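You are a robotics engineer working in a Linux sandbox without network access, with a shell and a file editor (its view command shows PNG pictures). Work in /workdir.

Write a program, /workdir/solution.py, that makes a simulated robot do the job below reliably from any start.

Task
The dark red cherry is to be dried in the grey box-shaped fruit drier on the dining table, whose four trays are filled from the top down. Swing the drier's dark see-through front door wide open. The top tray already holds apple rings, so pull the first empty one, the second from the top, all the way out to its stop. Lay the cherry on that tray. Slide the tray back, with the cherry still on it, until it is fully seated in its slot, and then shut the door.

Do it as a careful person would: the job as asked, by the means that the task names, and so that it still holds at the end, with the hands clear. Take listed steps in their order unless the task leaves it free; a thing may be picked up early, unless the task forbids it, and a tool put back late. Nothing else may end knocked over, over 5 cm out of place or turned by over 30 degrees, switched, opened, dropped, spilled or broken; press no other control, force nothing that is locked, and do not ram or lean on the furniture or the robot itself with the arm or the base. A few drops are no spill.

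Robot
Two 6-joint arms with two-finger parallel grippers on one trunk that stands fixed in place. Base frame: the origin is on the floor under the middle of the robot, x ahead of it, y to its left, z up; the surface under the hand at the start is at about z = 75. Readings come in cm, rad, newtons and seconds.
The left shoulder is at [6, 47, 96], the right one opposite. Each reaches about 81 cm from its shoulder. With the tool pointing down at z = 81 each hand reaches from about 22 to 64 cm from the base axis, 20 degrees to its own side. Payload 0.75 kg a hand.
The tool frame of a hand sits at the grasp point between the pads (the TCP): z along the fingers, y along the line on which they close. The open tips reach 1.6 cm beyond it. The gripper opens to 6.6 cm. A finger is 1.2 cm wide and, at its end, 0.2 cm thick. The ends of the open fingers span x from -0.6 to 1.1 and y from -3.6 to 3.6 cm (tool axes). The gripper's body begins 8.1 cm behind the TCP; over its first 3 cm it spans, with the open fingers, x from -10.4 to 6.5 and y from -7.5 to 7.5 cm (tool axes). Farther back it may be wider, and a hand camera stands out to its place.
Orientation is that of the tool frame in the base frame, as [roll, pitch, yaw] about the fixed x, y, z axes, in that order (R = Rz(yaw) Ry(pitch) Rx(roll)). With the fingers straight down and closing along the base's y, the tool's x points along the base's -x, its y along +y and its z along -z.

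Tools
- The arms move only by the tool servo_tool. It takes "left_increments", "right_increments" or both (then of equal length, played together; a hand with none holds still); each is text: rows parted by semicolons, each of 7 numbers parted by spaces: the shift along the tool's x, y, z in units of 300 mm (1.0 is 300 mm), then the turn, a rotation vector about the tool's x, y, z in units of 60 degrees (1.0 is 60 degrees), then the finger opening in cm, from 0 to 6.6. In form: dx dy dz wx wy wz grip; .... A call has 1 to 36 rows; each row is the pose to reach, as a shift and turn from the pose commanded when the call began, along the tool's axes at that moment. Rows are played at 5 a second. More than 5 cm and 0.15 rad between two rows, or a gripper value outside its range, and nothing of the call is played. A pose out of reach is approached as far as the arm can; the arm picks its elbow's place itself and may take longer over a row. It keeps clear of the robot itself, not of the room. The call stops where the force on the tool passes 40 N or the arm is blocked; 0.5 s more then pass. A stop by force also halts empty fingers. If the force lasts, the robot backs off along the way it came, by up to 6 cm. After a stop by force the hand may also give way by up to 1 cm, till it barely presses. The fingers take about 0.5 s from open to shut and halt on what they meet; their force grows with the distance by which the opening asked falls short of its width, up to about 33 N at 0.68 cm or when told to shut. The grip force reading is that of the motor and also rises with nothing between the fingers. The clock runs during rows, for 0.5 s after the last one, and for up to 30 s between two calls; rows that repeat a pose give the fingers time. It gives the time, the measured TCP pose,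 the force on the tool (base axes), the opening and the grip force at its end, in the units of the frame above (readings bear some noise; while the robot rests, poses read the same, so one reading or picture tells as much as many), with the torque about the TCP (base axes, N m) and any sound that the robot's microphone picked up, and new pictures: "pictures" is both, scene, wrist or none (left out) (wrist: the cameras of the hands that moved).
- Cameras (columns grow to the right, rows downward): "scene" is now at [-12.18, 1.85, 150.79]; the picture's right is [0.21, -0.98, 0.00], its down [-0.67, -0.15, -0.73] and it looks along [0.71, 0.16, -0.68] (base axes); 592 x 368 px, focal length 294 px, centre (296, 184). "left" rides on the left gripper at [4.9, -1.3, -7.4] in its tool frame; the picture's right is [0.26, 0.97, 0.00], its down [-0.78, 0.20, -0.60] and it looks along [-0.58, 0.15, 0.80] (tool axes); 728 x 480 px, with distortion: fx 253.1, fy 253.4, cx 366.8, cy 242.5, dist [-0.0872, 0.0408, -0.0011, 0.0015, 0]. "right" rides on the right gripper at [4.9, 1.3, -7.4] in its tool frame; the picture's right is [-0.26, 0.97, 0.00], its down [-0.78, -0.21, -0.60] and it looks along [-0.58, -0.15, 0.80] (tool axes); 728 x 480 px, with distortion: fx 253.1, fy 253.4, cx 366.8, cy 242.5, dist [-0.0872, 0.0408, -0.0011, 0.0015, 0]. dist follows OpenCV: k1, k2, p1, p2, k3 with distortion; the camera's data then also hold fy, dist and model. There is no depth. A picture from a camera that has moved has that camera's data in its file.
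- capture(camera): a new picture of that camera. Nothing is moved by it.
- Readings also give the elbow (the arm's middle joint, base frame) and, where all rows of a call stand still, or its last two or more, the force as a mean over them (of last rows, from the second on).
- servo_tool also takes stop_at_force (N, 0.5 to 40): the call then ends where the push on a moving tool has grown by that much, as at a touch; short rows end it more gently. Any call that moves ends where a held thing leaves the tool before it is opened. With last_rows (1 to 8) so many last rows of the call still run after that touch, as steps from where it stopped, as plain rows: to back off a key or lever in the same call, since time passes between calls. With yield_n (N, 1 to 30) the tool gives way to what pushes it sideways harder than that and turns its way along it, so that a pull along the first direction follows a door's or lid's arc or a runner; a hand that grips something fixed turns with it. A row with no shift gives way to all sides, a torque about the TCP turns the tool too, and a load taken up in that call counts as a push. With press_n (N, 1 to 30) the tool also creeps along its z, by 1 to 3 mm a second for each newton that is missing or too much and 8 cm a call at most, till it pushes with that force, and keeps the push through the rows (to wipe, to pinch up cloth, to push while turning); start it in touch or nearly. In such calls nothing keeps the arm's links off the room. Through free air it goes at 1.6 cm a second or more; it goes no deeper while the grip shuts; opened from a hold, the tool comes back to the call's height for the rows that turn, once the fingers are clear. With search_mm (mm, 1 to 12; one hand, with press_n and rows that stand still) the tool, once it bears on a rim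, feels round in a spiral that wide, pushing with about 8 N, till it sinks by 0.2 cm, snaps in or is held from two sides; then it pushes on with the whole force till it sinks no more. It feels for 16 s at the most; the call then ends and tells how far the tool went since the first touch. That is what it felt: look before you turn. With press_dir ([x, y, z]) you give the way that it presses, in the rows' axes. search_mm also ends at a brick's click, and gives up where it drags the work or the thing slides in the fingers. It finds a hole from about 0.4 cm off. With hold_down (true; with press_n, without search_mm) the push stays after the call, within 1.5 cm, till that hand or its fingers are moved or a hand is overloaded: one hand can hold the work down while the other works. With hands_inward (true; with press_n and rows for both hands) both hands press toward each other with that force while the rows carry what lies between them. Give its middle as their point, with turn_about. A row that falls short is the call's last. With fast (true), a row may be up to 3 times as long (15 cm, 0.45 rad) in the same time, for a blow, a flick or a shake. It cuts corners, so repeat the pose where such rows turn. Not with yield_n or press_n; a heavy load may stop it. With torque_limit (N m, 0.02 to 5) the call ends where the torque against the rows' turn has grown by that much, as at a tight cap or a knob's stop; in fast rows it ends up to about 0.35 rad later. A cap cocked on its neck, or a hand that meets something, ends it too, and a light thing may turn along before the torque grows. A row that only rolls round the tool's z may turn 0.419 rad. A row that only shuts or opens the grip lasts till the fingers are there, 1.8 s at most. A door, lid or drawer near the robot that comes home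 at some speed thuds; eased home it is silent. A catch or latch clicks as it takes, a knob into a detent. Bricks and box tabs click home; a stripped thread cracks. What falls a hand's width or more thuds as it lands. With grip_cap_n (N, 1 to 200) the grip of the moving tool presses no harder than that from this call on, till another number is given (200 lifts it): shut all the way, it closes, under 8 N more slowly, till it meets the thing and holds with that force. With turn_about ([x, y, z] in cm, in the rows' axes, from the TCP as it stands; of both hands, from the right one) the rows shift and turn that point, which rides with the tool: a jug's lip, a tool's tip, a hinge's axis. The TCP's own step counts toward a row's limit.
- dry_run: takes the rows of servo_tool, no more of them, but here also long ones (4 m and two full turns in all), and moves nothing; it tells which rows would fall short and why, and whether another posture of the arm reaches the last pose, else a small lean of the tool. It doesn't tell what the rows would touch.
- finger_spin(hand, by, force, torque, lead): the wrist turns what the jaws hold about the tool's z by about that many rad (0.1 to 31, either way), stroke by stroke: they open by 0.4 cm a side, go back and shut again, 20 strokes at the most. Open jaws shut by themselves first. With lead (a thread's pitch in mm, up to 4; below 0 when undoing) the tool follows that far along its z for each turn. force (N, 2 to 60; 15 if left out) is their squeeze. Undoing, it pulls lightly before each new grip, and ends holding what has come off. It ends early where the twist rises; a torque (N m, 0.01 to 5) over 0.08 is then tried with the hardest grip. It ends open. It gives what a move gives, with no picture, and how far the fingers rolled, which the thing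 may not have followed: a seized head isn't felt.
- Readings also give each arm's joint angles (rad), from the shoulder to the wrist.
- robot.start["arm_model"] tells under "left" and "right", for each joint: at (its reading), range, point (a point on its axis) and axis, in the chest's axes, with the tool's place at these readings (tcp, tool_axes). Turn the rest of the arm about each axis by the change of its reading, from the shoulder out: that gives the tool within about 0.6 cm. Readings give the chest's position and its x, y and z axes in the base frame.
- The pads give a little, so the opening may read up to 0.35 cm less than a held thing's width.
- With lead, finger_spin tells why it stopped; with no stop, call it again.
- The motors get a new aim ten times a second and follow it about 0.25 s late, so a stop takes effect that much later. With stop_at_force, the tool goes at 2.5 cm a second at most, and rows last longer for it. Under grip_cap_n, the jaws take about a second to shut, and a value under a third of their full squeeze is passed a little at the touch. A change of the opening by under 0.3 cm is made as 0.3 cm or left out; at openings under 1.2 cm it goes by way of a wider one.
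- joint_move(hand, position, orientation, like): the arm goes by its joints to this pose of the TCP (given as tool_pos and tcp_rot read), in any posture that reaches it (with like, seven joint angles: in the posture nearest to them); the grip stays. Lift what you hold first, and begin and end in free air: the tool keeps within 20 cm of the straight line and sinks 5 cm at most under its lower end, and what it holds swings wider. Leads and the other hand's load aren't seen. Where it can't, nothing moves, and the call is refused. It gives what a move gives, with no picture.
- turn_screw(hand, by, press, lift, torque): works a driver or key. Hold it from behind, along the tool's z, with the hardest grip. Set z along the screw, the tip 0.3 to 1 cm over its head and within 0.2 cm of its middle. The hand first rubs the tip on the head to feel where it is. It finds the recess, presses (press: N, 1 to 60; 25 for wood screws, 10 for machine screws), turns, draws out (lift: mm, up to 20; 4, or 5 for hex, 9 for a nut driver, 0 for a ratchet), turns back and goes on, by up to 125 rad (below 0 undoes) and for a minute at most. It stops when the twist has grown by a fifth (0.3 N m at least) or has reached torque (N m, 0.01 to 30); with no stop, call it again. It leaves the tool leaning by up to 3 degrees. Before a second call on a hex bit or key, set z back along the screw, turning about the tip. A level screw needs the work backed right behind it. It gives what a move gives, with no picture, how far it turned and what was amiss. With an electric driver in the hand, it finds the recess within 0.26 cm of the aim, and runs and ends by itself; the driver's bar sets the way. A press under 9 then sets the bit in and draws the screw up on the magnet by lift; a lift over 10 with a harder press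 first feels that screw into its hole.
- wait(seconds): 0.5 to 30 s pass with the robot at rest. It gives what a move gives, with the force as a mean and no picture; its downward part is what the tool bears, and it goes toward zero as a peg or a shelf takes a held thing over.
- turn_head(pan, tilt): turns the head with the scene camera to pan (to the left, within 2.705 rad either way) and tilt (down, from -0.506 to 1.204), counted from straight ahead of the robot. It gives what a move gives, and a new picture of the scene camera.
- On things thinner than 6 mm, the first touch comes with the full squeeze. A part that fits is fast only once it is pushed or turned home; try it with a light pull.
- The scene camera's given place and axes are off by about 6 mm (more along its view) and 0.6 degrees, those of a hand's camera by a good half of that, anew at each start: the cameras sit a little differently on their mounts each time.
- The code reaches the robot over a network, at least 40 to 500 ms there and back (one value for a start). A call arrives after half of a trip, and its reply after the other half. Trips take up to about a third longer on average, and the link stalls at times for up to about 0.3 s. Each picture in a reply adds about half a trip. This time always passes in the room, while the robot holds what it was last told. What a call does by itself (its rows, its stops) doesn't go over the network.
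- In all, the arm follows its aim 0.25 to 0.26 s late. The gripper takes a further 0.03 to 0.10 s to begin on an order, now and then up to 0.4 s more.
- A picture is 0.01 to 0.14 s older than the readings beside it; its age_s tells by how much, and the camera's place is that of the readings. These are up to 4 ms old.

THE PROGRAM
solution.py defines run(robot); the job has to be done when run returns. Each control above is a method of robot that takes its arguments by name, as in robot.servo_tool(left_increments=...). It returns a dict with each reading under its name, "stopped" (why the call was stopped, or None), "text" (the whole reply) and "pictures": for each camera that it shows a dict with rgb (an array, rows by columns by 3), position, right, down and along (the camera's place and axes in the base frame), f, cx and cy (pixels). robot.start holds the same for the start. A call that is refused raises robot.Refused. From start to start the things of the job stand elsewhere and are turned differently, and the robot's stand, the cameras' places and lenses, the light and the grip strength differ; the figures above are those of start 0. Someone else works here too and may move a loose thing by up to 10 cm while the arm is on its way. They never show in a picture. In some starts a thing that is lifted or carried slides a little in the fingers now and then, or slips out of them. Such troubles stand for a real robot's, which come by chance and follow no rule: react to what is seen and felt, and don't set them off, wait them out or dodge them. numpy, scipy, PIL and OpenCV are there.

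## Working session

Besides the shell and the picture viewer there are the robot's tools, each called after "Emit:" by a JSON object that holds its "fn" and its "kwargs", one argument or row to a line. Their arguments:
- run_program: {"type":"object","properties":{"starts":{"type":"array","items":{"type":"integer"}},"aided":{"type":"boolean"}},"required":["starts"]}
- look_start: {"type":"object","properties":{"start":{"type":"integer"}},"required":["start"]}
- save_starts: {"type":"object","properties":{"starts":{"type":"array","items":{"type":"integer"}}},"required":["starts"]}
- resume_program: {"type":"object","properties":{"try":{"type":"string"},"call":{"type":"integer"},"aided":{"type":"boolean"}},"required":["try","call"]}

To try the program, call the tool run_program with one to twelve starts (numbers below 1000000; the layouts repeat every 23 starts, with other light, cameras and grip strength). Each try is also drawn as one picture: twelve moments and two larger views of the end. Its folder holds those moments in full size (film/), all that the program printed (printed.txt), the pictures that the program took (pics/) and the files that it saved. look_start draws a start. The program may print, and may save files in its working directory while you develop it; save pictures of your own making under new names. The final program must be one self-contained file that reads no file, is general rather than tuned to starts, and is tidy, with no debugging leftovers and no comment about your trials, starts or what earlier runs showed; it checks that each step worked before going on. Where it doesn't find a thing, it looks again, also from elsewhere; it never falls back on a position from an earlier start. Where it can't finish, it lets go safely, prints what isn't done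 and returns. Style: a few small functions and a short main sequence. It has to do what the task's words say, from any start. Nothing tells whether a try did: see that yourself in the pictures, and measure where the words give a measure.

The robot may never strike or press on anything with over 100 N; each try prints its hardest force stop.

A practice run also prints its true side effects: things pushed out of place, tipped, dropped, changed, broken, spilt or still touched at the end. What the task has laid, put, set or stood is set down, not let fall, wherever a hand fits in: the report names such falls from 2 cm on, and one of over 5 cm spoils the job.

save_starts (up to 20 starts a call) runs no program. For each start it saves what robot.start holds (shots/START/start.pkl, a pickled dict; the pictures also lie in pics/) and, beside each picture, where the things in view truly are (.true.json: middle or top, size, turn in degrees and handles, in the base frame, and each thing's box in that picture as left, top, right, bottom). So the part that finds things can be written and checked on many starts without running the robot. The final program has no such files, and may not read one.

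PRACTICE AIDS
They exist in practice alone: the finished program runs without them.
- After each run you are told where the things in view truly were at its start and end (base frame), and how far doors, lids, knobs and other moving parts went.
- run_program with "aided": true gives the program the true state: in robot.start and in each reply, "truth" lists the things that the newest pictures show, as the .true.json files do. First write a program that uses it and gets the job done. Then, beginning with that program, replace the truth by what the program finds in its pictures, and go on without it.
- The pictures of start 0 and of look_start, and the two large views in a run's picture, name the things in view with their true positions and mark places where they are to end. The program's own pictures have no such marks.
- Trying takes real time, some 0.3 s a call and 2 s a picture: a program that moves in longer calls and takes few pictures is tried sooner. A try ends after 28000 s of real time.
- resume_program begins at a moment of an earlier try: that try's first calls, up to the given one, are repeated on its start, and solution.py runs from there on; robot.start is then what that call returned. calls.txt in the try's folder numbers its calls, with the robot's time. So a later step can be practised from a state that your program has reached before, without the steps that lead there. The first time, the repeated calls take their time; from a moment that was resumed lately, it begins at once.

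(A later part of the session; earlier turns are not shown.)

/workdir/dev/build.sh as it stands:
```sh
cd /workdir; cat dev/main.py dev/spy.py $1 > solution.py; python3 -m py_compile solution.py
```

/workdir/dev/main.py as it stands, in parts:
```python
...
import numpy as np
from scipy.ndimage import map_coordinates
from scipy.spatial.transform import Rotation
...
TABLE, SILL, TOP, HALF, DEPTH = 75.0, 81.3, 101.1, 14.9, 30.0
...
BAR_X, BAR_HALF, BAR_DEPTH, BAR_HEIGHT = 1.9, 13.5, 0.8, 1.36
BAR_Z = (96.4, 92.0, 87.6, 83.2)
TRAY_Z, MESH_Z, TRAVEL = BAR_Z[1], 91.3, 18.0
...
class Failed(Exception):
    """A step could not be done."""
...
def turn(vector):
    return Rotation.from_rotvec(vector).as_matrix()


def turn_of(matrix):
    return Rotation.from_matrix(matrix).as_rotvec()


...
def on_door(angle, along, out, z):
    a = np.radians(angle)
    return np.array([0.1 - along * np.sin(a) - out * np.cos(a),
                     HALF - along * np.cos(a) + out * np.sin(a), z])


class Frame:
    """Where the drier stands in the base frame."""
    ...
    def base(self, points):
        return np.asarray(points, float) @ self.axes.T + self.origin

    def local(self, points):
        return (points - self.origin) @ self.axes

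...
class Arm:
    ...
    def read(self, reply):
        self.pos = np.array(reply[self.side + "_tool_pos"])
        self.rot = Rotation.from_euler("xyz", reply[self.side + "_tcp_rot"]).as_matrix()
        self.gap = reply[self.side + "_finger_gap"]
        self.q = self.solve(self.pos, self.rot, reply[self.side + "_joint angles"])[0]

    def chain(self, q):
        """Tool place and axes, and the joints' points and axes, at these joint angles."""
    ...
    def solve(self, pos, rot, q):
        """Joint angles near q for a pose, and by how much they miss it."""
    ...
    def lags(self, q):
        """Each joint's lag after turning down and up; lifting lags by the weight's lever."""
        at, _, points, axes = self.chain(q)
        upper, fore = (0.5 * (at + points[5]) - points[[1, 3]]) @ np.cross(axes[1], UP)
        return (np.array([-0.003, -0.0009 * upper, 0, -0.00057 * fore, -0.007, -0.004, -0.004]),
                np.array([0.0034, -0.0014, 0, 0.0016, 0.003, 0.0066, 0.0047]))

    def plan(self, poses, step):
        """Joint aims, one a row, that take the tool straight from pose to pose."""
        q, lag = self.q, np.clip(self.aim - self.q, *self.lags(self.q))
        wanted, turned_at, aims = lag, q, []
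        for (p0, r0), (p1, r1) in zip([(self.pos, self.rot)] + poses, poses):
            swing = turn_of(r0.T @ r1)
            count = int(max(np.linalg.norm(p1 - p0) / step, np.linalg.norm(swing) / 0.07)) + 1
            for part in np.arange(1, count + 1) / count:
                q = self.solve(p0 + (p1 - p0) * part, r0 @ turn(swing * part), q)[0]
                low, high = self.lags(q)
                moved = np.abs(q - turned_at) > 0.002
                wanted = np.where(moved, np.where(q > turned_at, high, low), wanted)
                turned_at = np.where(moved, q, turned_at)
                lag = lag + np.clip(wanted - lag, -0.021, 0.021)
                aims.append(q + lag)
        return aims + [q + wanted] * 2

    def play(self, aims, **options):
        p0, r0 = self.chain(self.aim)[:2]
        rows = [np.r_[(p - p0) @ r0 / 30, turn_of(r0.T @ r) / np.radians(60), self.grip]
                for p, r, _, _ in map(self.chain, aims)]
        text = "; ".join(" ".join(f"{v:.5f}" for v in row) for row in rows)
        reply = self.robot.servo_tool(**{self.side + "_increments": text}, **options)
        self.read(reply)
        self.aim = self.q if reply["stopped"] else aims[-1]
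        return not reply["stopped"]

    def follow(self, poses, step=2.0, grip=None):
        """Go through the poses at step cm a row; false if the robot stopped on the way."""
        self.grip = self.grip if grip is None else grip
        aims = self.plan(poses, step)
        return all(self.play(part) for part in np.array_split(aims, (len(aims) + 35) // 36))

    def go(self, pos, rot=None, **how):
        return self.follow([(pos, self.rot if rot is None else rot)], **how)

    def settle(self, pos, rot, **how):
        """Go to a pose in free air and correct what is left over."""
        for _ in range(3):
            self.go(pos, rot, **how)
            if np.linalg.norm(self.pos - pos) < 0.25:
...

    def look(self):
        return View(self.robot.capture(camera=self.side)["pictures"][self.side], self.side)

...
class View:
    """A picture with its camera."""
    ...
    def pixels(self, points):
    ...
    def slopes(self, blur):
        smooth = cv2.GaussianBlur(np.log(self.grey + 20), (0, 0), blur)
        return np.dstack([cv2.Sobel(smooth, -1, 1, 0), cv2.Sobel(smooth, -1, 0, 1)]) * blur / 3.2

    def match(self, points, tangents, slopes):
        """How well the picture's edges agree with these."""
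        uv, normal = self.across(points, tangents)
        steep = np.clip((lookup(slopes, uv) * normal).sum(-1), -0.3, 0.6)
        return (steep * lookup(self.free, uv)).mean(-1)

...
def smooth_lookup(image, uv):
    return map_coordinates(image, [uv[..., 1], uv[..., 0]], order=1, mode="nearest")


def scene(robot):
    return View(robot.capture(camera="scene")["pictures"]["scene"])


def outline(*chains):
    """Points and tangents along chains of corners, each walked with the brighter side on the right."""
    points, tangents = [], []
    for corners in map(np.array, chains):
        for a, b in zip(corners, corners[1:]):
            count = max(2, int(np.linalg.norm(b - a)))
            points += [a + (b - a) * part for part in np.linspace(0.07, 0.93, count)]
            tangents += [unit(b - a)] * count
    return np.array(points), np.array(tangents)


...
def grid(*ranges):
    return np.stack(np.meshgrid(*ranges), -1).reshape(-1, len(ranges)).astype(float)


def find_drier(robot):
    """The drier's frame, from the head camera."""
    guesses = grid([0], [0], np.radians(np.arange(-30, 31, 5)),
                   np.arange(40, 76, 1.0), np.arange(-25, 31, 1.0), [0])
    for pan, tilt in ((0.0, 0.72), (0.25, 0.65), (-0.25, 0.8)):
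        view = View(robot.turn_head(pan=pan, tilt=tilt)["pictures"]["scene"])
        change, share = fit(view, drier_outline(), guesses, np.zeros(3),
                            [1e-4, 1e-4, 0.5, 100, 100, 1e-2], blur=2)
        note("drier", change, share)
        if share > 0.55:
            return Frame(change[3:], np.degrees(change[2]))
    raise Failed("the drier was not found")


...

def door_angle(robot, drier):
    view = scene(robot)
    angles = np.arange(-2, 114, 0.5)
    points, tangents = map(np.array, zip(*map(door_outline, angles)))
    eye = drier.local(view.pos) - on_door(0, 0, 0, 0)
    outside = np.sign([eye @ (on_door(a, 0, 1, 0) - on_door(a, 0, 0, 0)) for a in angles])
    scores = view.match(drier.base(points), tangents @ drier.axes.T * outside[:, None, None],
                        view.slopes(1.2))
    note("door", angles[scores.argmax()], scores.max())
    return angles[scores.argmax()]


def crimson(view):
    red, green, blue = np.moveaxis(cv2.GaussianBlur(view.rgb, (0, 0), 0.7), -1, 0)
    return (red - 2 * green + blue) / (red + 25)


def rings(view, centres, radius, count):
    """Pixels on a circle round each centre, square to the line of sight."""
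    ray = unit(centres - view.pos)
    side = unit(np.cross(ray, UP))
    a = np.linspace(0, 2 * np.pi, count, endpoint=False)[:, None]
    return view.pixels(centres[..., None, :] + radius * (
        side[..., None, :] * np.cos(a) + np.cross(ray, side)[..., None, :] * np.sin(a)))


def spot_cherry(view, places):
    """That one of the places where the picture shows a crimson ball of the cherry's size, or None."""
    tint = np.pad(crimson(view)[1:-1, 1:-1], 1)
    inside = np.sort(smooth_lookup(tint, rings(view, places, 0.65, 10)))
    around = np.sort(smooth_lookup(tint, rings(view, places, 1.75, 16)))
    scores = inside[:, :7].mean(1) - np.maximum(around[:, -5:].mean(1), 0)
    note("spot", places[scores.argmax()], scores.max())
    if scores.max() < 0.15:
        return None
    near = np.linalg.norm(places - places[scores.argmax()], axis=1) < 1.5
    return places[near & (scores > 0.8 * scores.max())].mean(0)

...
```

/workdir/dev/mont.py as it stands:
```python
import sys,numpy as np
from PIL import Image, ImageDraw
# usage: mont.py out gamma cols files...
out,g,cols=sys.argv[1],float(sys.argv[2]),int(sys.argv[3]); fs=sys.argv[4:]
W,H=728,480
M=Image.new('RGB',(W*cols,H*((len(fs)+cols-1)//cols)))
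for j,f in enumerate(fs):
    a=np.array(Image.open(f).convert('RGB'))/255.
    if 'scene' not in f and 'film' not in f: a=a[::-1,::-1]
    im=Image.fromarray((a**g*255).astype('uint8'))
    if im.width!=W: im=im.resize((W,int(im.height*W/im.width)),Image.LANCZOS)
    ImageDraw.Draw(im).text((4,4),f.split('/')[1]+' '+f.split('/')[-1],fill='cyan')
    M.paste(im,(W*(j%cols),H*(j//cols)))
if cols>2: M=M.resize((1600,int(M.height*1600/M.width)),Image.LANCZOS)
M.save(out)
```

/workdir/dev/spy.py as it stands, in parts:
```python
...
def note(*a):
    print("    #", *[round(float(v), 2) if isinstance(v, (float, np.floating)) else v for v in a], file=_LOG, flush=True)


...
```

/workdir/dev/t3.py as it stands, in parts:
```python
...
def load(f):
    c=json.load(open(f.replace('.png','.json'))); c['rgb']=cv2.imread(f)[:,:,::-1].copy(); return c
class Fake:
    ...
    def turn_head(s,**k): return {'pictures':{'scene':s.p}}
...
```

```bash
cd /workdir; cut -c1-210 runs/009_start0/log.txt | sed -e 's/ q=\[.*\]//' | head -230
```

```text
[1] go<park t=4.4 L n=19 p=[ 28.89  39.86 111.42] F=[-6.4  4.  -7.3] gap=6.59 gf=0.1
        T fruit drier door 0.2
        T cherry [50.1, -0.6, 76.0]
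[2] go<park t=8.4 R n=17 p=[ 28.79 -40.08 111.37] F=[10.8  4.2  7.4] gap=6.59 gf=0.0
[3] find_drier t=9.7
    # drier [-0.    0.   -0.01 57.49  3.52 -0.  ] 0.8
[4] scene<door_angle<open_door t=None
    # door -1.0 0.58
[5] go<swing_by_handle<open_door t=14.3 R n=16 p=[ 45.14 -20.13 104.4 ] F=[-9.2 -8.2 -0.7] gap=6.59 gf=0.1
[6] go<locate<swing_by_handle<open_door t=16.7 R n=9 p=[47.03 -9.62 98.25] F=[ -8.5 -14.7  -0.9] gap=6.59 gf=0.0
[7] look<sight<locate<swing_by_handle<open_door t=None
    # sight right [-4.44 -1.85  2.15] [ 1.17 -0.2   0.03] 0.53 0.54
[8] go<swing_by_handle<open_door t=18.5 R n=4 p=[49.01 -9.84 97.61] F=[-11.4 -12.   -0.5] gap=3.4 gf=0.0
[9] go<settle<swing_by_handle<open_door t=20.1 R n=5 p=[53.21 -9.1  94.93] F=[-11.9 -13.4   1.5] gap=3.4 gf=0.0
[10] go<settle<swing_by_handle<open_door t=21.3 R n=3 p=[53.16 -9.16 94.72] F=[3.9 1.7 4.7] gap=3.4 gf=0.2
[11] go<settle<swing_by_handle<open_door t=22.5 R n=3 p=[52.97 -9.03 94.55] F=[-0.2 -2.2  2.9] gap=3.4 gf=0.0
[12] go<swing_by_handle<open_door t=24.5 R n=7 p=[56.45 -8.49 92.39] F=[-14.6 -12.5   2.4] gap=3.4 gf=0.0
[13] fingers<swing_by_handle<open_door t=25.7 R n=2 p=[56.74 -8.84 92.36] F=[-15.4 -17.5   4. ] gap=0.53 gf=33.1
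        T fruit drier door -0.0
[14] fingers<swing_by_handle<open_door t=26.7 R n=2 p=[56.74 -8.83 92.36] F=[-13.7 -16.3   3.4] gap=0.53 gf=33.2
[15] swing_by_handle<open_door t=33.6 R n=31 p=[35.7   4.94 92.6 ] F=[ -2.2 -21.4   1.5] gap=0.44 gf=32.9
        T fruit drier door 56.3
[16] fingers<swing_by_handle<open_door t=34.8 R n=2 p=[35.34  5.12 92.41] F=[ -3.7 -20.4   1. ] gap=2.53 gf=0.0
        T fruit drier door 54.8
[17] swing_by_handle<open_door t=38.4 R n=15 p=[ 28.02  -8.27 106.44] F=[ 2.6 17.2  0.7] gap=2.53 gf=0.1
        T fruit drier door 55.0
[18] go<park<swing_by_handle<open_door t=42.8 R n=19 p=[ 28.82 -40.15 111.49] F=[ -8.9  -2.1 -11.8] gap=6.54 gf=0.1
[19] scene<door_angle<open_door t=None
        T fruit drier upper tray 0.04
    # door 54.0 0.39
[20] go<swing_by_edge<open_door t=47.8 L n=21 p=[ 39.83   4.61 106.82] F=[-14.   17.   -9.5] gap=6.59 gf=0.0
[21] go<swing_by_edge<open_door t=50.5 L n=10 p=[40.11  4.93 98.91] F=[ 16.6 -20.4   4.7] gap=6.59 gf=0.0
[22] fingers<swing_by_edge<open_door t=51.7 L n=2 p=[40.12  4.94 98.92] F=[ 15.6 -21.1   4.3] gap=2.03 gf=0.2
[23] swing_by_edge<open_door t=58.3 L n=30 p=[36.81 24.73 99.04] F=[ 13.2 -10.    3.6] gap=2.03 gf=0.1
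        T fruit drier door 107.8
[24] fingers<swing_by_edge<open_door t=59.5 L n=2 p=[36.82 24.76 99.05] F=[ 4.7 -4.  -3.5] gap=5.04 gf=0.0
[25] go<swing_by_edge<open_door t=61.5 L n=7 p=[ 36.82  24.66 108.06] F=[-7.9  7.2 -8.1] gap=5.04 gf=0.1
[26] go<park<swing_by_edge<open_door t=64.3 L n=11 p=[ 28.83  39.91 111.09] F=[10.8 -5.4  6.4] gap=6.59 gf=0.0
[27] scene<door_angle<open_door t=None
    # door 106.5 0.54
[28] scene<find_cherry<pick_cherry t=None
    # spot [49.71  0.08 76.  ] 0.28
[29] go<pick_cherry t=70.1 R n=23 p=[41.59 -3.79 96.94] F=[-10.6 -14.7  -2.4] gap=6.54 gf=0.0
[30] go<settle<pick_cherry t=72.9 R n=11 p=[46.68 -1.33 86.32] F=[-15.2 -16.5   1.3] gap=6.54 gf=0.0
[31] go<settle<pick_cherry t=74.1 R n=3 p=[46.53 -1.37 85.95] F=[5.9 6.3 6.2] gap=6.54 gf=0.0
[32] go<settle<pick_cherry t=75.3 R n=3 p=[46.52 -1.38 85.88] F=[-3.4 -5.3  1.8] gap=6.54 gf=0.0
[33] look<watch_cherry<pick_cherry t=None
    # spot [50.14 -0.92 76.  ] 0.45
    # measure [49.96 -1.04 76.16] [0.16 0.17 0.45]
    # cherry 9 1.18 [ 1.12 -1.33 10.17]
[34] go<settle<pick_cherry t=77.6 R n=7 p=[49.18 -1.14 80.76] F=[-17.3 -19.2   4.2] gap=6.54 gf=0.1
[35] go<settle<pick_cherry t=78.8 R n=3 p=[49.1  -1.42 80.36] F=[5.9 7.1 3.2] gap=6.54 gf=0.1
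[36] go<settle<pick_cherry t=80.0 R n=3 p=[49.08 -1.45 80.32] F=[5.2 7.1 2.7] gap=6.54 gf=0.0
[37] look<watch_cherry<pick_cherry t=None
    # spot [49.86 -0.84 76.16] 0.42
    # measure [49.75 -0.84 76.11] [0.23 0.26 0.59]
    # cherry 3 0.29 [0.95 0.23 4.2 ]
[38] go<settle<pick_cherry t=81.8 R n=5 p=[50.04 -0.48 78.03] F=[-16.8 -19.2   5.6] gap=6.54 gf=0.1
[39] go<settle<pick_cherry t=83.0 R n=3 p=[49.97 -0.55 77.75] F=[-2.5 -2.3  4.3] gap=6.54 gf=0.1
[40] go<settle<pick_cherry t=84.2 R n=3 p=[50.03 -0.64 77.7 ] F=[-2.2 -1.6  4. ] gap=6.54 gf=0.1
[41] look<watch_cherry<pick_cherry t=None
    # spot [49.95 -0.64 76.11] 0.44
    # measure [49.83 -0.7  75.97] [0.26 0.29 0.75]
    # cherry 0 0.22 [0.9  0.03 1.49]
[42] fingers<pick_cherry t=85.6 R n=2 p=[50.02 -0.66 77.66] F=[-2.5 -3.2  4.6] gap=3.23 gf=0.1
[43] fingers<pick_cherry t=87.5 R n=2 p=[50.01 -0.69 77.62] F=[-2.3 -1.8  4. ] gap=2.05 gf=3.6
        T cherry [50.0, -0.4, 76.0]
[44] fingers<pick_cherry t=88.5 R n=2 p=[50.02 -0.69 77.62] F=[-2.7 -3.1  4.3] gap=2.05 gf=3.9
[45] look<pick_cherry t=None
[46] go<pick_cherry t=90.9 R n=6 p=[50.27 -0.22 81.96] F=[-2.8 -1.6 -8. ] gap=2.05 gf=3.9
        T cherry [50.3, 0.1, 80.4]
[47] look<pick_cherry t=None
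[48] go<pick_cherry t=96.5 R n=24 p=[ 34.55 -13.83  80.81] F=[ 9.9 12.1 -7.4] gap=2.05 gf=3.8
        T cherry [34.4, -13.5, 79.1]
[49] go<slide_tray t=103.5 L n=32 p=[ 35.53   6.6  109.04] F=[-4.1  9.4 -0.1] gap=6.59 gf=0.0
        T cherry [34.3, -13.5, 79.1]
[50] go<locate<slide_tray t=106.7 L n=13 p=[50.47  8.98 95.4 ] F=[-10.2   9.7   3.3] gap=6.59 gf=0.1
        T cherry [34.3, -13.5, 79.2]
[51] look<sight<locate<slide_tray t=None
    # sight left [ 4.05  0.19 -3.59] [-1.26 -2.81 -0.53] 0.78 0.81
[52] go<slide_tray t=108.5 L n=4 p=[51.06  5.58 94.07] F=[-7.4 11.6  4.1] gap=3.0 gf=0.1
[53] go<settle<slide_tray t=109.9 L n=4 p=[54.76  4.84 92.72] F=[-10.5  12.    3.7] gap=3.0 gf=0.0
[54] go<settle<slide_tray t=111.1 L n=3 p=[54.62  4.52 93.16] F=[ 3.5 -4.8 -6.9] gap=3.0 gf=0.1
[55] go<settle<slide_tray t=112.3 L n=3 p=[54.49  4.62 92.88] F=[ 11.8 -11.8  -7.2] gap=3.0 gf=0.1
        T cherry [34.2, -13.5, 79.2]
[56] go<slide_tray t=114.4 L n=7 p=[58.33  3.74 91.45] F=[-12.3  12.4   4.5] gap=3.0 gf=0.1
        T cherry [34.2, -13.5, 79.3]
[57] look<slide_tray t=None
[58] fingers<slide_tray t=115.7 L n=2 p=[58.44  3.72 91.6 ] F=[-7.2  6.6  3.6] gap=1.44 gf=33.0
        T fruit drier upper tray 0.02
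[59] fingers<slide_tray t=116.8 L n=2 p=[58.45  3.72 91.6 ] F=[-7.5  6.5  3.3] gap=1.44 gf=32.7
        T fruit drier upper tray 0.01
[60] look<slide_tray t=None
[61] go<slide_tray t=123.7 L n=30 p=[40.24  4.34 91.45] F=[ 23.3 -21.6 -12.5] gap=1.43 gf=33.0
        T fruit drier upper tray 18.0
        T cherry [34.3, -13.5, 79.4]
    # tray 18.21 1.43
[62] fingers<slide_tray t=124.9 L n=2 p=[39.4   4.08 91.28] F=[  6.9 -13.1  -7.9] gap=3.02 gf=0.0
        T cherry [34.3, -13.4, 79.4]
[63] slide_tray t=128.4 L n=14 p=[ 35.3    6.63 109.05] F=[ 0.5 -1.3 -7.6] gap=3.02 gf=0.1
[64] go<park<slide_tray t=135.4 L n=32 p=[ 28.9   39.79 111.27] F=[ 2.1 -2.3 -7.7] gap=6.59 gf=0.1
        T cherry [34.3, -13.4, 79.5]
[65] scene t=None
[66] lay_cherry t=141.4 R n=26 p=[49.72 -1.52 97.6 ] F=[-24.6 -25.8 -11.1] gap=2.03 gf=3.2
        T cherry [49.6, -1.2, 95.9]
[67] look<lay_cherry t=None
[68] go<lay_cherry t=142.9 R n=11 p=[49.79 -1.5  97.18] F=[-12.2 -12.8  -5.5] gap=2.03 gf=3.4 STOP stopped in row 4 (right hand): the force on the tool passed its limit a
        T cherry [49.7, -1.1, 95.5]
[69] look<lay_cherry t=None
[70] fingers<lay_cherry t=144.3 R n=2 p=[49.86 -1.56 97.18] F=[10.3 11.2  5.1] gap=3.53 gf=0.1
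        T cherry [49.3, 3.2, 92.3]
[71] look<lay_cherry t=None
[72] go<lay_cherry t=146.5 R n=7 p=[ 46.79  -3.21 102.41] F=[-6.1 -8.4 -9.9] gap=6.59 gf=0.1
[73] look<watch_cherry<lay_cherry t=None
    # spot [48.07  1.92 93.27] 0.57
    # measure [48.77  2.35 92.29] [0.38 0.47 1.09]
[74] go<park<lay_cherry t=152.0 R n=23 p=[ 28.79 -40.29 111.41] F=[10.3  5.   7.5] gap=6.59 gf=0.0
[75] scene t=None
[76] go<slide_tray t=159.2 L n=32 p=[ 35.69   6.38 108.22] F=[-6.6 12.3 -1.7] gap=6.59 gf=0.0
[77] go<slide_tray t=161.8 L n=10 p=[32.88  5.9  93.23] F=[ 1.4 -0.8  4.8] gap=3.0 gf=0.1
[78] go<settle<slide_tray t=163.2 L n=4 p=[36.58  4.69 91.99] F=[-3.9  7.9  4.4] gap=3.0 gf=0.1
[79] go<settle<slide_tray t=164.4 L n=3 p=[36.4   4.89 91.69] F=[  4.4 -12.   -8.3] gap=3.0 gf=0.1
[80] go<settle<slide_tray t=165.8 L n=3 p=[36.35  4.97 91.67] F=[  3.8 -12.2  -7.8] gap=3.0 gf=0.0
[81] go<slide_tray t=167.6 L n=6 p=[40.12  3.81 90.44] F=[-7.1 11.6  4.9] gap=3.0 gf=0.1
        T fruit drier upper tray 15.77
        T cherry [51.4, 3.2, 92.3]
[82] look<slide_tray t=None
[83] fingers<slide_tray t=168.9 L n=2 p=[40.2   3.8  90.37] F=[-5.7 10.8  4.5] gap=0.0 gf=25.3
        T fruit drier upper tray 15.76
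[84] look<slide_tray t=None
    # tray 18.21 0.0
[85] fingers<slide_tray t=170.3 L n=2 p=[40.24  3.8  90.37] F=[-4.6  8.3  5.5] gap=3.0 gf=0.1
        T fruit drier upper tray 15.66
        T cherry [51.5, 3.2, 92.3]
[86] slide_tray t=173.9 L n=15 p=[ 35.68   6.56 108.29] F=[ 1.3 -2.2 -7.8] gap=3.0 gf=0.1
[87] go<park<slide_tray t=181.0 L n=32 p=[ 29.1   39.6  110.84] F=[ 3.5 -2.8 -5.7] gap=6.59 gf=0.0
[88] scene<door_angle<shut_door t=None
    # door 108.0 0.55
[89] go<swing_by_edge<shut_door t=184.2 L n=12 p=[ 34.84  22.68 106.03] F=[-10.9   9.2  -8. ] gap=6.59 gf=0.0
[90] go<swing_by_edge<shut_door t=186.8 L n=10 p=[34.72 22.91 98.06] F=[ 0.3 -1.   5.7] gap=6.59 gf=0.0
[91] fingers<swing_by_edge<shut_door t=188.2 L n=2 p=[34.76 22.93 97.89] F=[ 1.6 -1.9  5.1] gap=2.01 gf=0.1
        T fruit drier door 103.3
[92] swing_by_edge<shut_door t=195.7 L n=34 p=[37.7  -0.39 97.78] F=[-11.8   5.7  11.6] gap=2.41 gf=19.5
        T fruit drier door 86.8
        T fruit drier upper tray 15.64
        T cherry [54.1, -7.3, 92.3]
[93] fingers<swing_by_edge<shut_door t=196.9 L n=2 p=[39.13  0.13 97.54] F=[-11.8  15.7  -2. ] gap=5.02 gf=0.1
[94] go<swing_by_edge<shut_door t=198.9 L n=7 p=[ 39.32   0.14 105.48] F=[-16.5  22.7 -11.6] gap=5.02 gf=0.1
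[95] go<park<swing_by_edge<shut_door t=204.2 L n=23 p=[ 29.08  39.85 110.62] F=[10.4 -5.3  4.6] gap=6.59 gf=0.0
[96] scene<door_angle<shut_door t=None
    # door 40.0 0.09
[97] go<swing_by_handle<shut_door t=208.4 R n=17 p=[ 28.21 -12.45 104.52] F=[ -1.  -13.4  -4.1] gap=6.59 gf=0.0
[98] go<swing_by_handle<shut_door t=210.8 R n=9 p=[32.42 -1.87 97.94] F=[ -4.8 -16.6  -0.3] gap=3.29 gf=0.2
        T fruit drier door 98.7
[99] go<settle<swing_by_handle<shut_door t=212.9 R n=5 p=[33.85  1.18 97.32] F=[-26.7 -15.1  16. ] gap=3.36 gf=0.0
        T fruit drier door 102.9
[100] go<settle<swing_by_handle<shut_door t=214.6 R n=5 p=[33.8   1.   97.24] F=[-18.9   2.7  20.6] gap=3.42 gf=0.1
        T fruit drier door 102.7
[101] go<settle<swing_by_handle<shut_door t=216.2 R n=5 p=[33.83  0.86 97.25] F=[-18.9   6.9  22.6] gap=3.46 gf=0.2
        T fruit drier door 102.5
[102] go<swing_by_handle<shut_door t=218.4 R n=11 p=[33.83  3.15 97.19] F=[ 0.6  1.  -1.3] gap=3.5 gf=0.2 STOP stopped in row 9 (right hand): the force on the tool passed
        T fruit drier door 106.6
[103] fingers<swing_by_handle<shut_door t=219.6 R n=2 p=[33.83  3.1  97.12] F=[ 2.   6.4 -1.1] gap=0.0 gf=25.2
[104] fingers<swing_by_handle<shut_door t=220.8 R n=2 p=[33.86  3.09 97.17] F=[1.7 1.7 0. ] gap=2.51 gf=0.0
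[105] swing_by_handle<shut_door t=224.4 R n=15 p=[ 26.4  -10.46 111.29] F=[ 2.7 15.9  3.1] gap=2.51 gf=0.2
[106] go<park<swing_by_handle<shut_door t=228.4 R n=17 p=[ 28.73 -40.27 111.62] F=[ -9.6  -1.2 -10.5] gap=6.59 gf=0.2
[107] scene<door_angle<shut_door t=None
    # door 67.0 0.11
[108] go<swing_by_edge<shut_door t=233.1 L n=19 p=[ 35.66   6.53 105.23] F=[-15.3  21.6 -11.6] gap=6.59 gf=0.1
[109] go<swing_by_edge<shut_door t=235.5 L n=9 p=[35.48  6.62 97.21] F=[ 14.5 -20.7   3.4] gap=6.59 gf=0.1
[110] fingers<swing_by_edge<shut_door t=236.7 L n=2 p=[35.45  6.72 97.13] F=[ 14.  -19.9   3. ] gap=1.96 gf=0.1
        T fruit drier door 108.5
[111] swing_by_edge<shut_door t=239.7 L n=12 p=[38.76 -0.01 97.29] F=[-8.4  9.1 11.4] gap=2.43 gf=20.1
        T fruit drier door 86.8
[112] fingers<swing_by_edge<shut_door t=240.9 L n=2 p=[39.57 -0.16 97.3 ] F=[-2.5  2.2  2.2] gap=5.04 gf=0.1
[113] go<swing_by_edge<shut_door t=243.0 L n=7 p=[ 39.98  -0.48 104.82] F=[-16.3  23.1 -11.5] gap=5.04 gf=0.0
[114] go<park<swing_by_edge<shut_door t=248.4 L n=24 p=[ 29.22  39.66 110.38] F=[10.6 -4.4  5.2] gap=6.59 gf=0.0
[115] scene<door_angle<shut_door t=None
    # door 40.0 0.09
[116] go<swing_by_handle<shut_door t=252.7 R n=17 p=[ 28.26 -12.5  104.64] F=[ -1.9 -13.8  -3.6] gap=6.59 gf=0.0
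[117] go<swing_by_handle<shut_door t=255.1 R n=9 p=[32.38 -1.85 98.05] F=[ -4.9 -16.4  -1. ] gap=3.4 gf=0.2
        T fruit drier door 98.4
[118] go<settle<swing_by_handle<shut_door t=256.7 R n=5 p=[33.91  0.78 97.41] F=[-24.6 -16.8  16.2] gap=3.27 gf=0.1
        T fruit drier door 102.2
[119] go<settle<swing_by_handle<shut_door t=258.3 R n=5 p=[33.95  0.84 97.43] F=[-18.2   4.9  21.9] gap=3.31 gf=0.2
        T fruit drier door 102.3
[120] go<settle<swing_by_handle<shut_door t=259.9 R n=5 p=[33.91  0.73 97.41] F=[-17.2  10.   23.4] gap=3.33 gf=0.1
        T fruit drier door 102.2
[121] go<swing_by_handle<shut_door t=262.1 R n=11 p=[33.87  3.01 97.34] F=[ 0.9  2.9 -0.3] gap=3.4 gf=0.0 STOP stopped in row 8 (right hand): the force on the tool passed
        T fruit drier door 106.3
[122] fingers<swing_by_handle<shut_door t=263.3 R n=2 p=[33.86  2.98 97.29] F=[ 1.6  6.7 -0.6] gap=0.0 gf=25.4
[123] fingers<swing_by_handle<shut_door t=264.6 R n=2 p=[33.82  2.92 97.22] F=[ 0.   6.  -0.6] gap=2.51 gf=0.2
[124] swing_by_handle<shut_door t=268.2 R n=15 p=[ 26.42 -10.71 111.38] F=[ 1.6 15.2  3.7] gap=2.51 gf=0.0
[125] go<park<swing_by_handle<shut_door t=272.2 R n=17 p=[ 28.7  -40.35 111.74] F=[ -8.7  -1.2 -12.7] gap=6.55 gf=0.0
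[126] scene<door_angle<shut_door t=None
    # door 66.5 0.11
[127] go<swing_by_edge<shut_door t=276.8 L n=19 p=[ 35.8    6.04 105.07] F=[-15.6  22.4 -11.3] gap=6.59 gf=0.1
[128] go<swing_by_edge<shut_door t=279.2 L n=9 p=[35.66  6.1  96.97] F=[ 15.3 -21.1   3.8] gap=6.59 gf=0.1
[129] fingers<swing_by_edge<shut_door t=280.4 L n=2 p=[35.61  6.1  97.  ] F=[  8.7 -13.3  -0.7] gap=2.03 gf=0.0
[130] swing_by_edge<shut_door t=283.4 L n=12 p=[39.09 -0.08 97.39] F=[-3.   1.8 16.3] gap=2.39 gf=18.6
        T fruit drier door 86.8
        T cherry [54.2, -7.4, 92.3]
[131] fingers<swing_by_edge<shut_door t=284.7 L n=2 p=[39.7  -0.18 96.99] F=[-9.4 12.4 -1.2] gap=5.0 gf=0.1
[132] go<swing_by_edge<shut_door t=286.7 L n=7 p=[ 40.27  -0.79 104.25] F=[-14.1  19.7  -8.5] gap=5.0 gf=0.0
[133] go<park<swing_by_edge<shut_door t=292.2 L n=24 p=[ 29.37  39.5  110.17] F=[10.6 -5.3  5.1] gap=6.59 gf=0.0
[134] scene<door_angle<shut_door t=None
    # door 38.5 0.09
[135] go<swing_by_handle<shut_door t=296.5 R n=17 p=[ 28.74 -12.98 104.6 ] F=[ -1.1 -14.   -2.4] gap=6.55 gf=0.1
[136] go<swing_by_handle<shut_door t=298.9 R n=9 p=[32.95 -2.37 97.87] F=[ -4.5 -16.    0.9] gap=3.36 gf=0.1
        T fruit drier door 97.9
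[137] go<settle<swing_by_handle<shut_door t=300.5 R n=5 p=[34.12  0.48 97.6 ] F=[-28.3 -19.7  16.6] gap=3.19 gf=0.1
        T fruit drier door 101.8
[138] go<settle<swing_by_handle<shut_door t=302.1 R n=5 p=[34.12  0.41 97.61] F=[-20.6   0.9  23.5] gap=3.29 gf=0.0
        T fruit drier door 101.9
[139] go<settle<swing_by_handle<shut_door t=303.7 R n=5 p=[34.08  0.33 97.54] F=[-22.8  -4.2  22.3] gap=3.31 gf=0.2
        T fruit drier door 101.8
```

View /workdir/runs/009_start0/film.png

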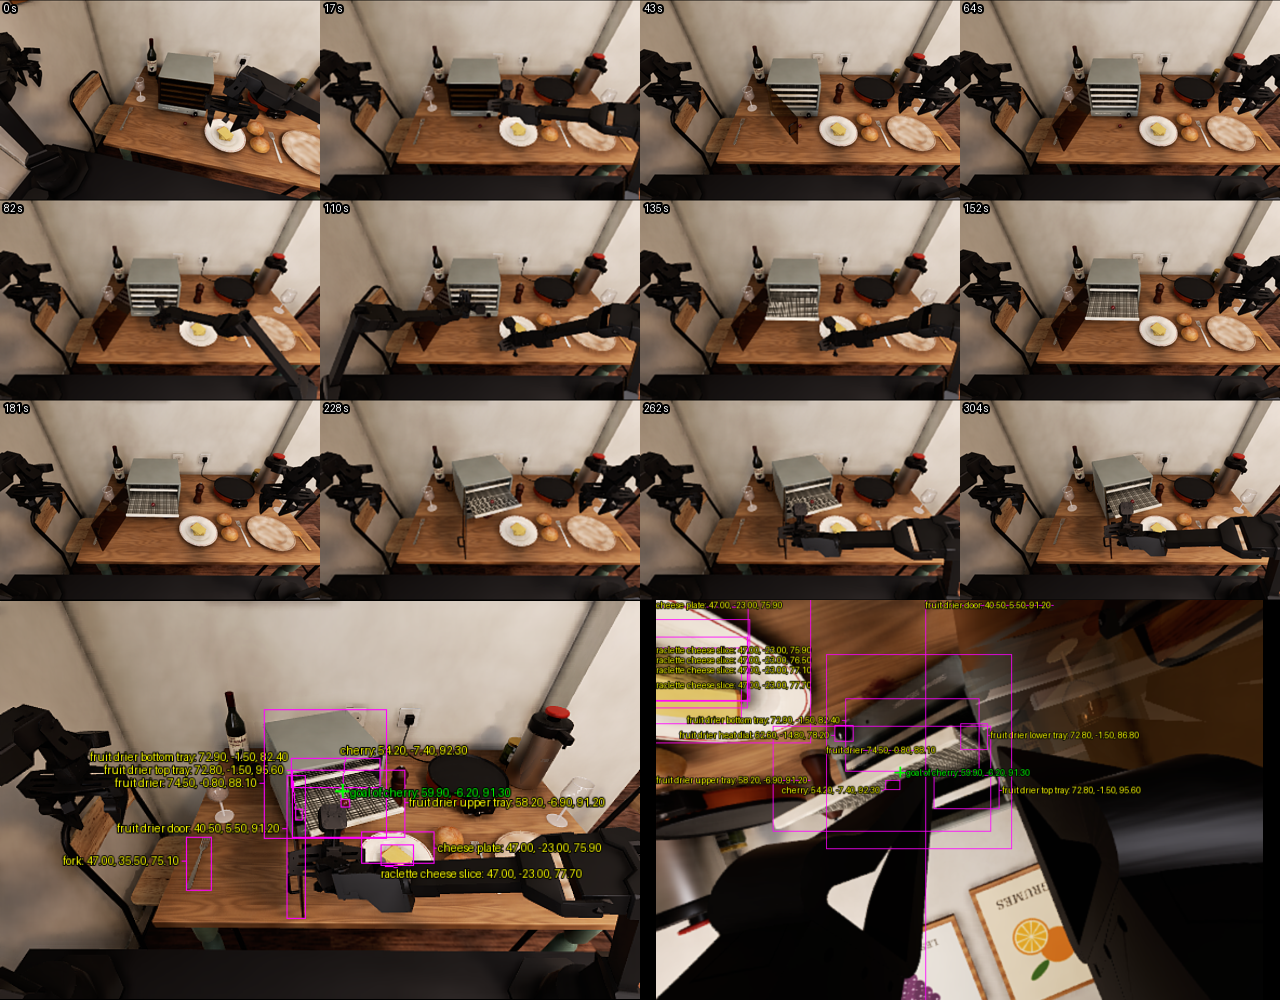

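```bash
cd /workdir; ls runs/009_start0/pics | grep png | tr '\n' ' '; grep -n "click\|thud\|ound" runs/009_start0/log.txt | head; sed -n 60,72p runs/009_start0/calls.txt | cut -c1-250
```

```text
000_left.png 000_right.png 000_scene.png 004_scene.png 005_scene.png 009_right.png 024_scene.png 035_scene.png 036_scene.png 043_right.png 047_right.png 052_right.png 057_right.png 059_right.png 065_left.png 072_left.png 076_left.png 083_scene.png 085_right.png 088_right.png 090_right.png 092_right.png 095_scene.png 103_left.png 105_left.png 111_scene.png 120_scene.png 133_scene.png 142_scene.png 154_scene.png 163_scene.png 60 116.9 s capture
61 123.7 s servo_tool
62 124.9 s servo_tool
63 128.4 s servo_tool
64 135.4 s servo_tool
65 135.5 s capture
66 141.4 s servo_tool
67 141.5 s capture
68 142.9 s servo_tool
69 143.0 s capture
70 144.3 s servo_tool
71 144.4 s capture
72 146.5 s servo_tool
```

```bash
cd /workdir; P=runs/009_start0/pics; python3 dev/mont.py dev/a.png 0.7 2 $P/065_left.png $P/072_left.png $P/057_right.png $P/092_right.png $P/095_scene.png $P/111_scene.png
```

```text
(no output)
```

View /workdir/dev/a.png

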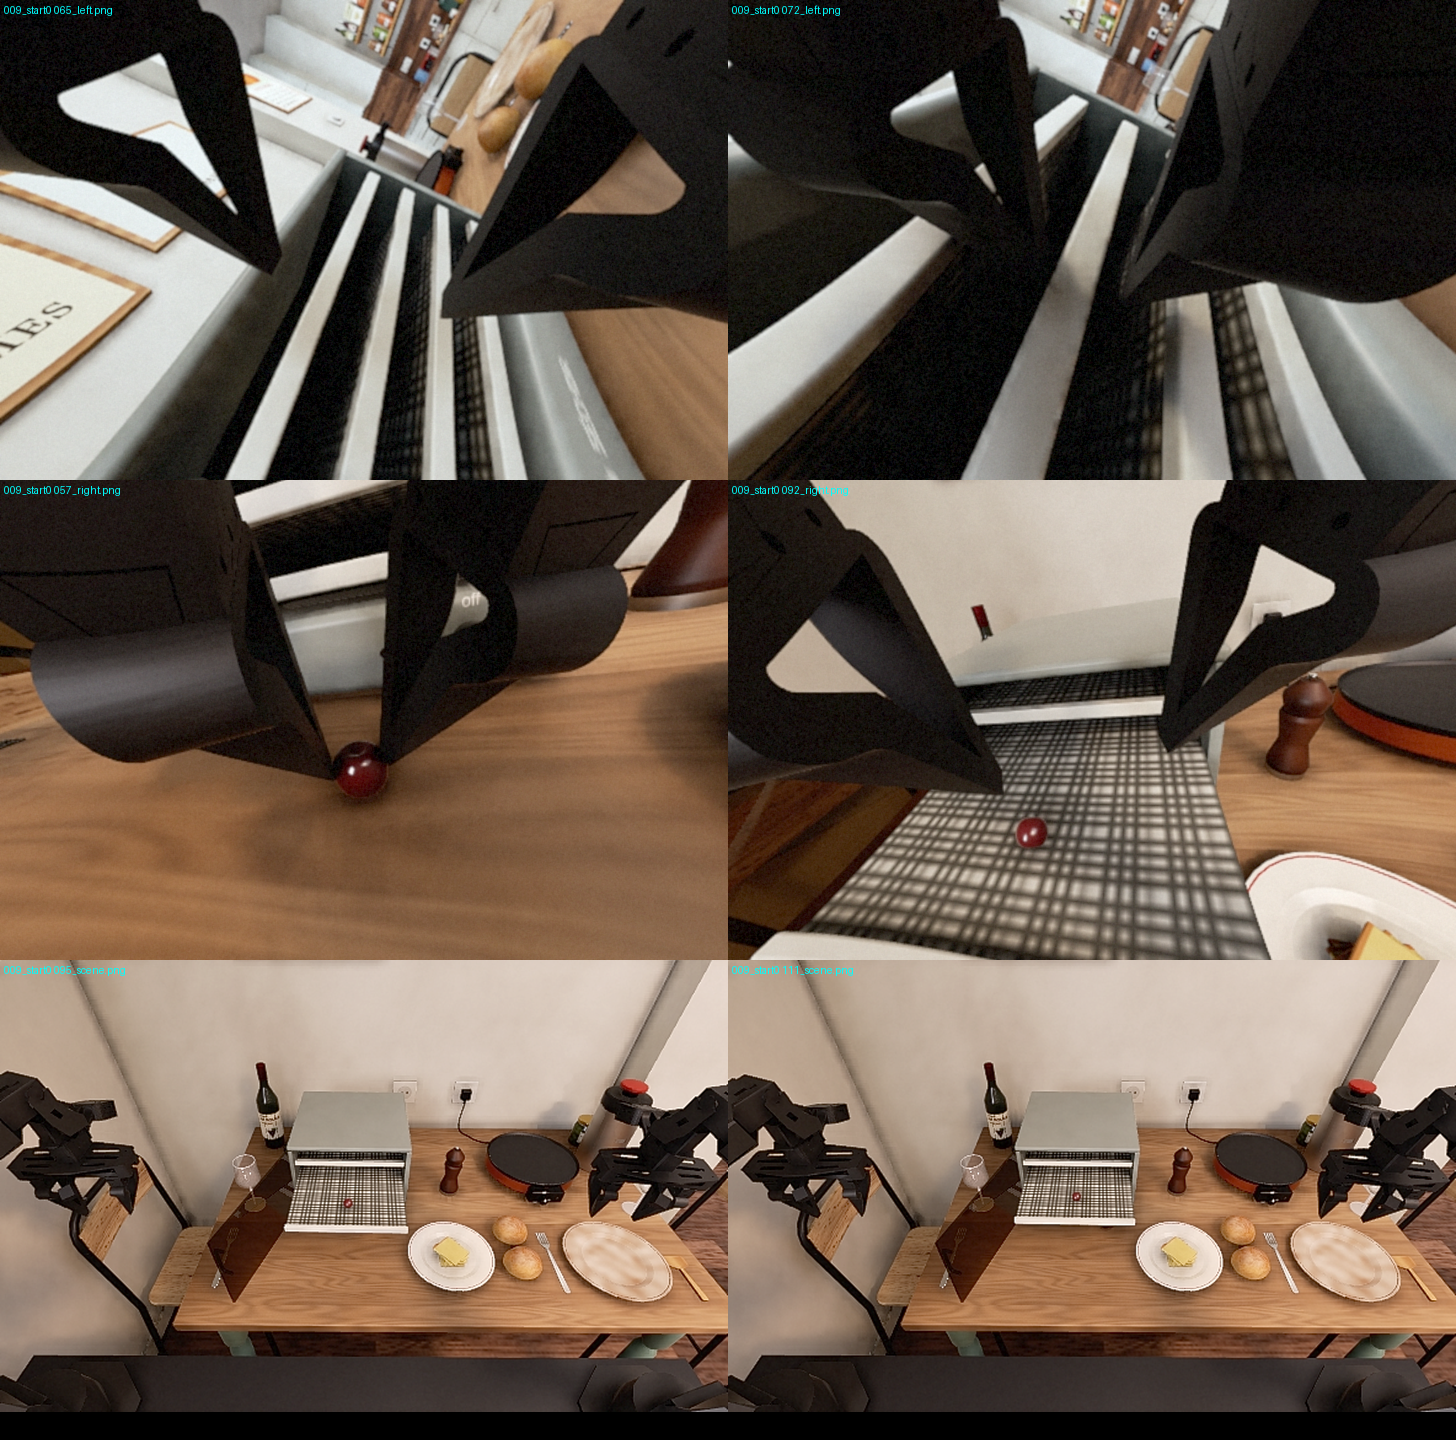

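```bash
cd /workdir; python3 - <<'E'
s=open('dev/main.py').read()
def cut(a,b,new):
    global s
    i=s.index(a); j=s.index(b,i) if b else len(s)
    s=s[:i]+new+s[j:]
s=s.replace("< 58.3","< 55.5")
cut('    def plan(self','    def look(self','''    def plan(self, poses, step):
        """Joint aims and lags, one pair a row, that take the tool straight from pose to pose."""
        q, lag = self.q, np.clip(self.aim - self.q, *self.lags(self.q))
        wanted, turned_at, rows = lag, q, []
        for (p0, r0), (p1, r1) in zip([(self.pos, self.rot)] + poses, poses):
            swing = turn_of(r0.T @ r1)
            count = int(max(np.linalg.norm(p1 - p0) / step, np.linalg.norm(swing) / 0.07)) + 1
            for part in np.arange(1, count + 1) / count:
                q = self.solve(p0 + (p1 - p0) * part, r0 @ turn(swing * part), q)[0]
                low, high = self.lags(q)
                moved = np.abs(q - turned_at) > 0.002
                wanted = np.where(moved, np.where(q > turned_at, high, low), wanted)
                turned_at = np.where(moved, q, turned_at)
                lag = lag + np.clip(wanted - lag, -0.021, 0.021)
                rows.append((q + lag, lag))
        return np.array(rows + [(q + wanted, wanted)] * 2)

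    def play(self, aims, **options):
        """Send joint aims as rows; false if the robot stopped on the way."""
        p0, r0 = self.chain(self.aim)[:2]
        rows = [np.r_[(p - p0) @ r0 / 30, turn_of(r0.T @ r) / np.radians(60), self.grip]
                for p, r, _, _ in map(self.chain, aims)]
        text = "; ".join(" ".join(f"{v:.5f}" for v in row) for row in rows)
        reply = self.robot.servo_tool(**{self.side + "_increments": text}, **options)
        self.read(reply)
        self.aim = self.q if reply["stopped"] else aims[-1]
        return not reply["stopped"]

    def follow(self, poses, step=2.0, free=False):
        """Go through the poses at step cm a row. In free air the lags tell the true aim."""
        rows = self.plan(poses, step)
        for part in np.array_split(rows, (len(rows) + 35) // 36):
            if not self.play(part[:, 0]):
                return False
            if free:
                self.aim = self.q + part[-1, 1]
        note("err", self.pos - poses[-1][0])
        return True

    def go(self, pos, rot=None, step=2.0, grip=None):
        """Go straight to a pose through free air; friction alone may stop the arm, so try twice."""
        self.grip = self.grip if grip is None else grip
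        goal = [(pos, self.rot if rot is None else rot)]
        if not (self.follow(goal, step, True) or self.follow(goal, step / 2, True)):
            raise Failed(f"the {self.side} arm was blocked")

    def approach(self, pos, rot, grip):
        """Move in along the fingers by stages, each making up for the error of the last."""
        for back, step in ((8, 2), (4.5, 1), (2, 1), (0, 0.7)):
            self.go(pos - back * rot[:, 2], rot, step, grip)

    def fingers(self, grip, cap=200):
        """Open or shut the fingers and wait until they are at rest."""
        self.grip = grip
        for _ in range(5):
            before = self.gap
            self.play([self.aim] * 2, grip_cap_n=cap)
            if abs(self.gap - grip) < 0.2 or abs(self.gap - before) < 0.08:
                break

''')
cut('def scene(robot)','def outline','''def scenes(robot):
    """Pictures of the head camera, each from another pose of the head."""
    for pan, tilt in ((0.0, 0.72), (0.3, 0.65), (-0.3, 0.8)):
        yield View(robot.turn_head(pan=pan, tilt=tilt)["pictures"]["scene"])


''')
s=s.replace('''    for pan, tilt in ((0.0, 0.72), (0.25, 0.65), (-0.25, 0.8)):
        view = View(robot.turn_head(pan=pan, tilt=tilt)["pictures"]["scene"])
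''','''    for view in scenes(robot):
''')
cut('def door_angle','def crimson','''def door_angle(robot, drier):
    """How far the door stands open."""
    angles = np.arange(-2, 114, 0.5)
    points, tangents = map(np.array, zip(*map(door_outline, angles)))
    normals = on_door(angles, 0, 1, 0) - on_door(angles, 0, 0, 0)
    for view in scenes(robot):
        facing = np.sign(normals @ (drier.local(view.pos) - on_door(0, 0, 0, 0)))
        scores = view.match(drier.base(points), tangents @ drier.axes.T * facing[:, None, None],
                            view.slopes(1.2))
        note("door", angles[scores.argmax()], scores.max())
        if scores.max() > 0.2:
            return angles[scores.argmax()]
    raise Failed("the door was not found")


def tray_out(robot, drier):
    """How far the second tray stands out, measured from the top tray's white front bar."""
    outs = np.arange(-3, TRAVEL + 4, 0.1)
    for view in scenes(robot):
        top, second = (np.percentile(smooth_lookup(view.grey, view.pixels(drier.base(
            grid(np.arange(-11, 11.1, 0.5), BAR_X - outs, [z + 0.4])[:, [1, 0, 2]])))
            .reshape(len(outs), -1), 35, axis=1) for z in BAR_Z[:2])
        white = 0.8 * top[outs < 3].max()
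        found = [first_run(outs, line > white) for line in (top, second)]
        note("tray_out", found, white, second.max())
        if None not in found and abs(found[0]) < 2.5:
            return found[1] - found[0]
    raise Failed("the tray was not found")


def first_run(values, flags):
    """The middle of the first run of flagged values, or None."""
    runs, count = label(flags)
    return values[runs == 1].mean() if count else None


''')
s=s.replace("import map_coordinates","import label, map_coordinates")
s=s.replace('''    return np.array([0.1 - along * np.sin(a) - out * np.cos(a),
                     HALF - along * np.cos(a) + out * np.sin(a), z])''','''    return np.stack([0.1 - along * np.sin(a) - out * np.cos(a),
                     HALF - along * np.cos(a) + out * np.sin(a), z + 0 * a], -1)''')
open('dev/main.py','w').write(s)
E
cat > dev/t4.py <<'E'
from t3 import *
d=Frame([57.49,3.52,0],-.5)
for k in('035','083','095','111'):
    p=load(f'runs/009_start0/pics/{k}_scene.png'); print(k,tray_out(Fake(p),d),door_angle(Fake(p),d))
    v=View(p); outs=np.arange(-3,22,.5)
    for z in BAR_Z[:2]: print(np.percentile(smooth_lookup(v.grey,v.pixels(d.base(grid(np.arange(-11,11.1,.5),BAR_X-outs,[z+.4])[:,[1,0,2]]))).reshape(len(outs),-1),35,axis=1).astype(int))
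E
python3 dev/t4.py
```

```text
    tray_out [np.float64(1.3500000000000036), np.float64(1.1500000000000037)] 185.28107 225.57312
    door 106.5 0.5370503240423269
035 -0.19999999999999996 106.5
[ 25  23   9  18  13  44  99 141 226 218 186  65  11  12  12  18 109 167 208 207 193  46  17  21  16  55 120 200 201 120  22  12  19  58 113 198 193  53  52  62  62 122
 131 112 110  94  86  90  70  34]
[ 56  11  13  13  17  78 168 192 208 220 138  26  26  14  14  56 116 202 196 166  53  11  30  12  77 147 196 194  48  51  63  60 107 150 117 113 110 102  95  95  56  35
  47  51  60  67  71  71  74  75]
    tray_out [np.float64(1.550000000000004), np.float64(18.700000000000017)] 179.42958 219.70221
    door 107.5 0.5463847988394557
083 17.150000000000013 107.5
[ 27  25  11  17  12  28  71 133 204 219 212 124  25  28  32  58  36  53  42  43  66  58 108  83  89  61  95  83  71 119 107  79  80 104  67  86  86 125  69  96  83  70
 111  68 135  60 113  57  76  87]
[105  23  30  33  57  48  55  49  63  54  65  55 118  60  93  58 102  69  86  88 147  67 112  60  99  81  79  92 128  61  96  67  83  87  70 113 124  72  95  75  73  92
 215 219 201 202  53  53  54  56]
    tray_out [np.float64(1.550000000000004), np.float64(18.700000000000017)] 178.0661 220.31816
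    door 107.5 0.5448664905164238
095 17.150000000000013 107.5
[ 26  26  11  17  12  28  71 132 203 217 210 124  25  27  32  58  36  54  40  44  66  57 107  81  87  59  92  81  70 116 104  76  76  99  60  80  76 110  61  85  73  67
 103  63 133  58 109  52  73  83]
[104  24  30  35  59  46  54  48  62  53  63  54 117  58  92  57 100  67  85  85 143  64 109  57  95  70  62  79 102  60  83  61  78  83  60 108 119  67  90  71  69  88
 213 220 201 201  55  54  55  57]
    tray_out [np.float64(1.550000000000004), np.float64(16.400000000000016)] 177.09242 229.5362
    door 107.5 0.551288076206315
111 14.850000000000012 107.5
[ 26  26  11  17  11  28  71 132 203 216 211 123  27  25  33  31  44  37  90  39  68  65  72  80  55 139  79  87  76  99  65  58  98  97  60  68 104  56  79  82 124  65
  93  78  61 117 210 217 221 117]
[102  29  27  36  34  47  46  76  72  58  59  74  57  84  45 127  88  70  74  87  67  86  48 119  64  80  57 100  52  91  74 131  57  93  61  93  56 182 211 219 223 102
  29  42  42  47  54  57  61  64]
```

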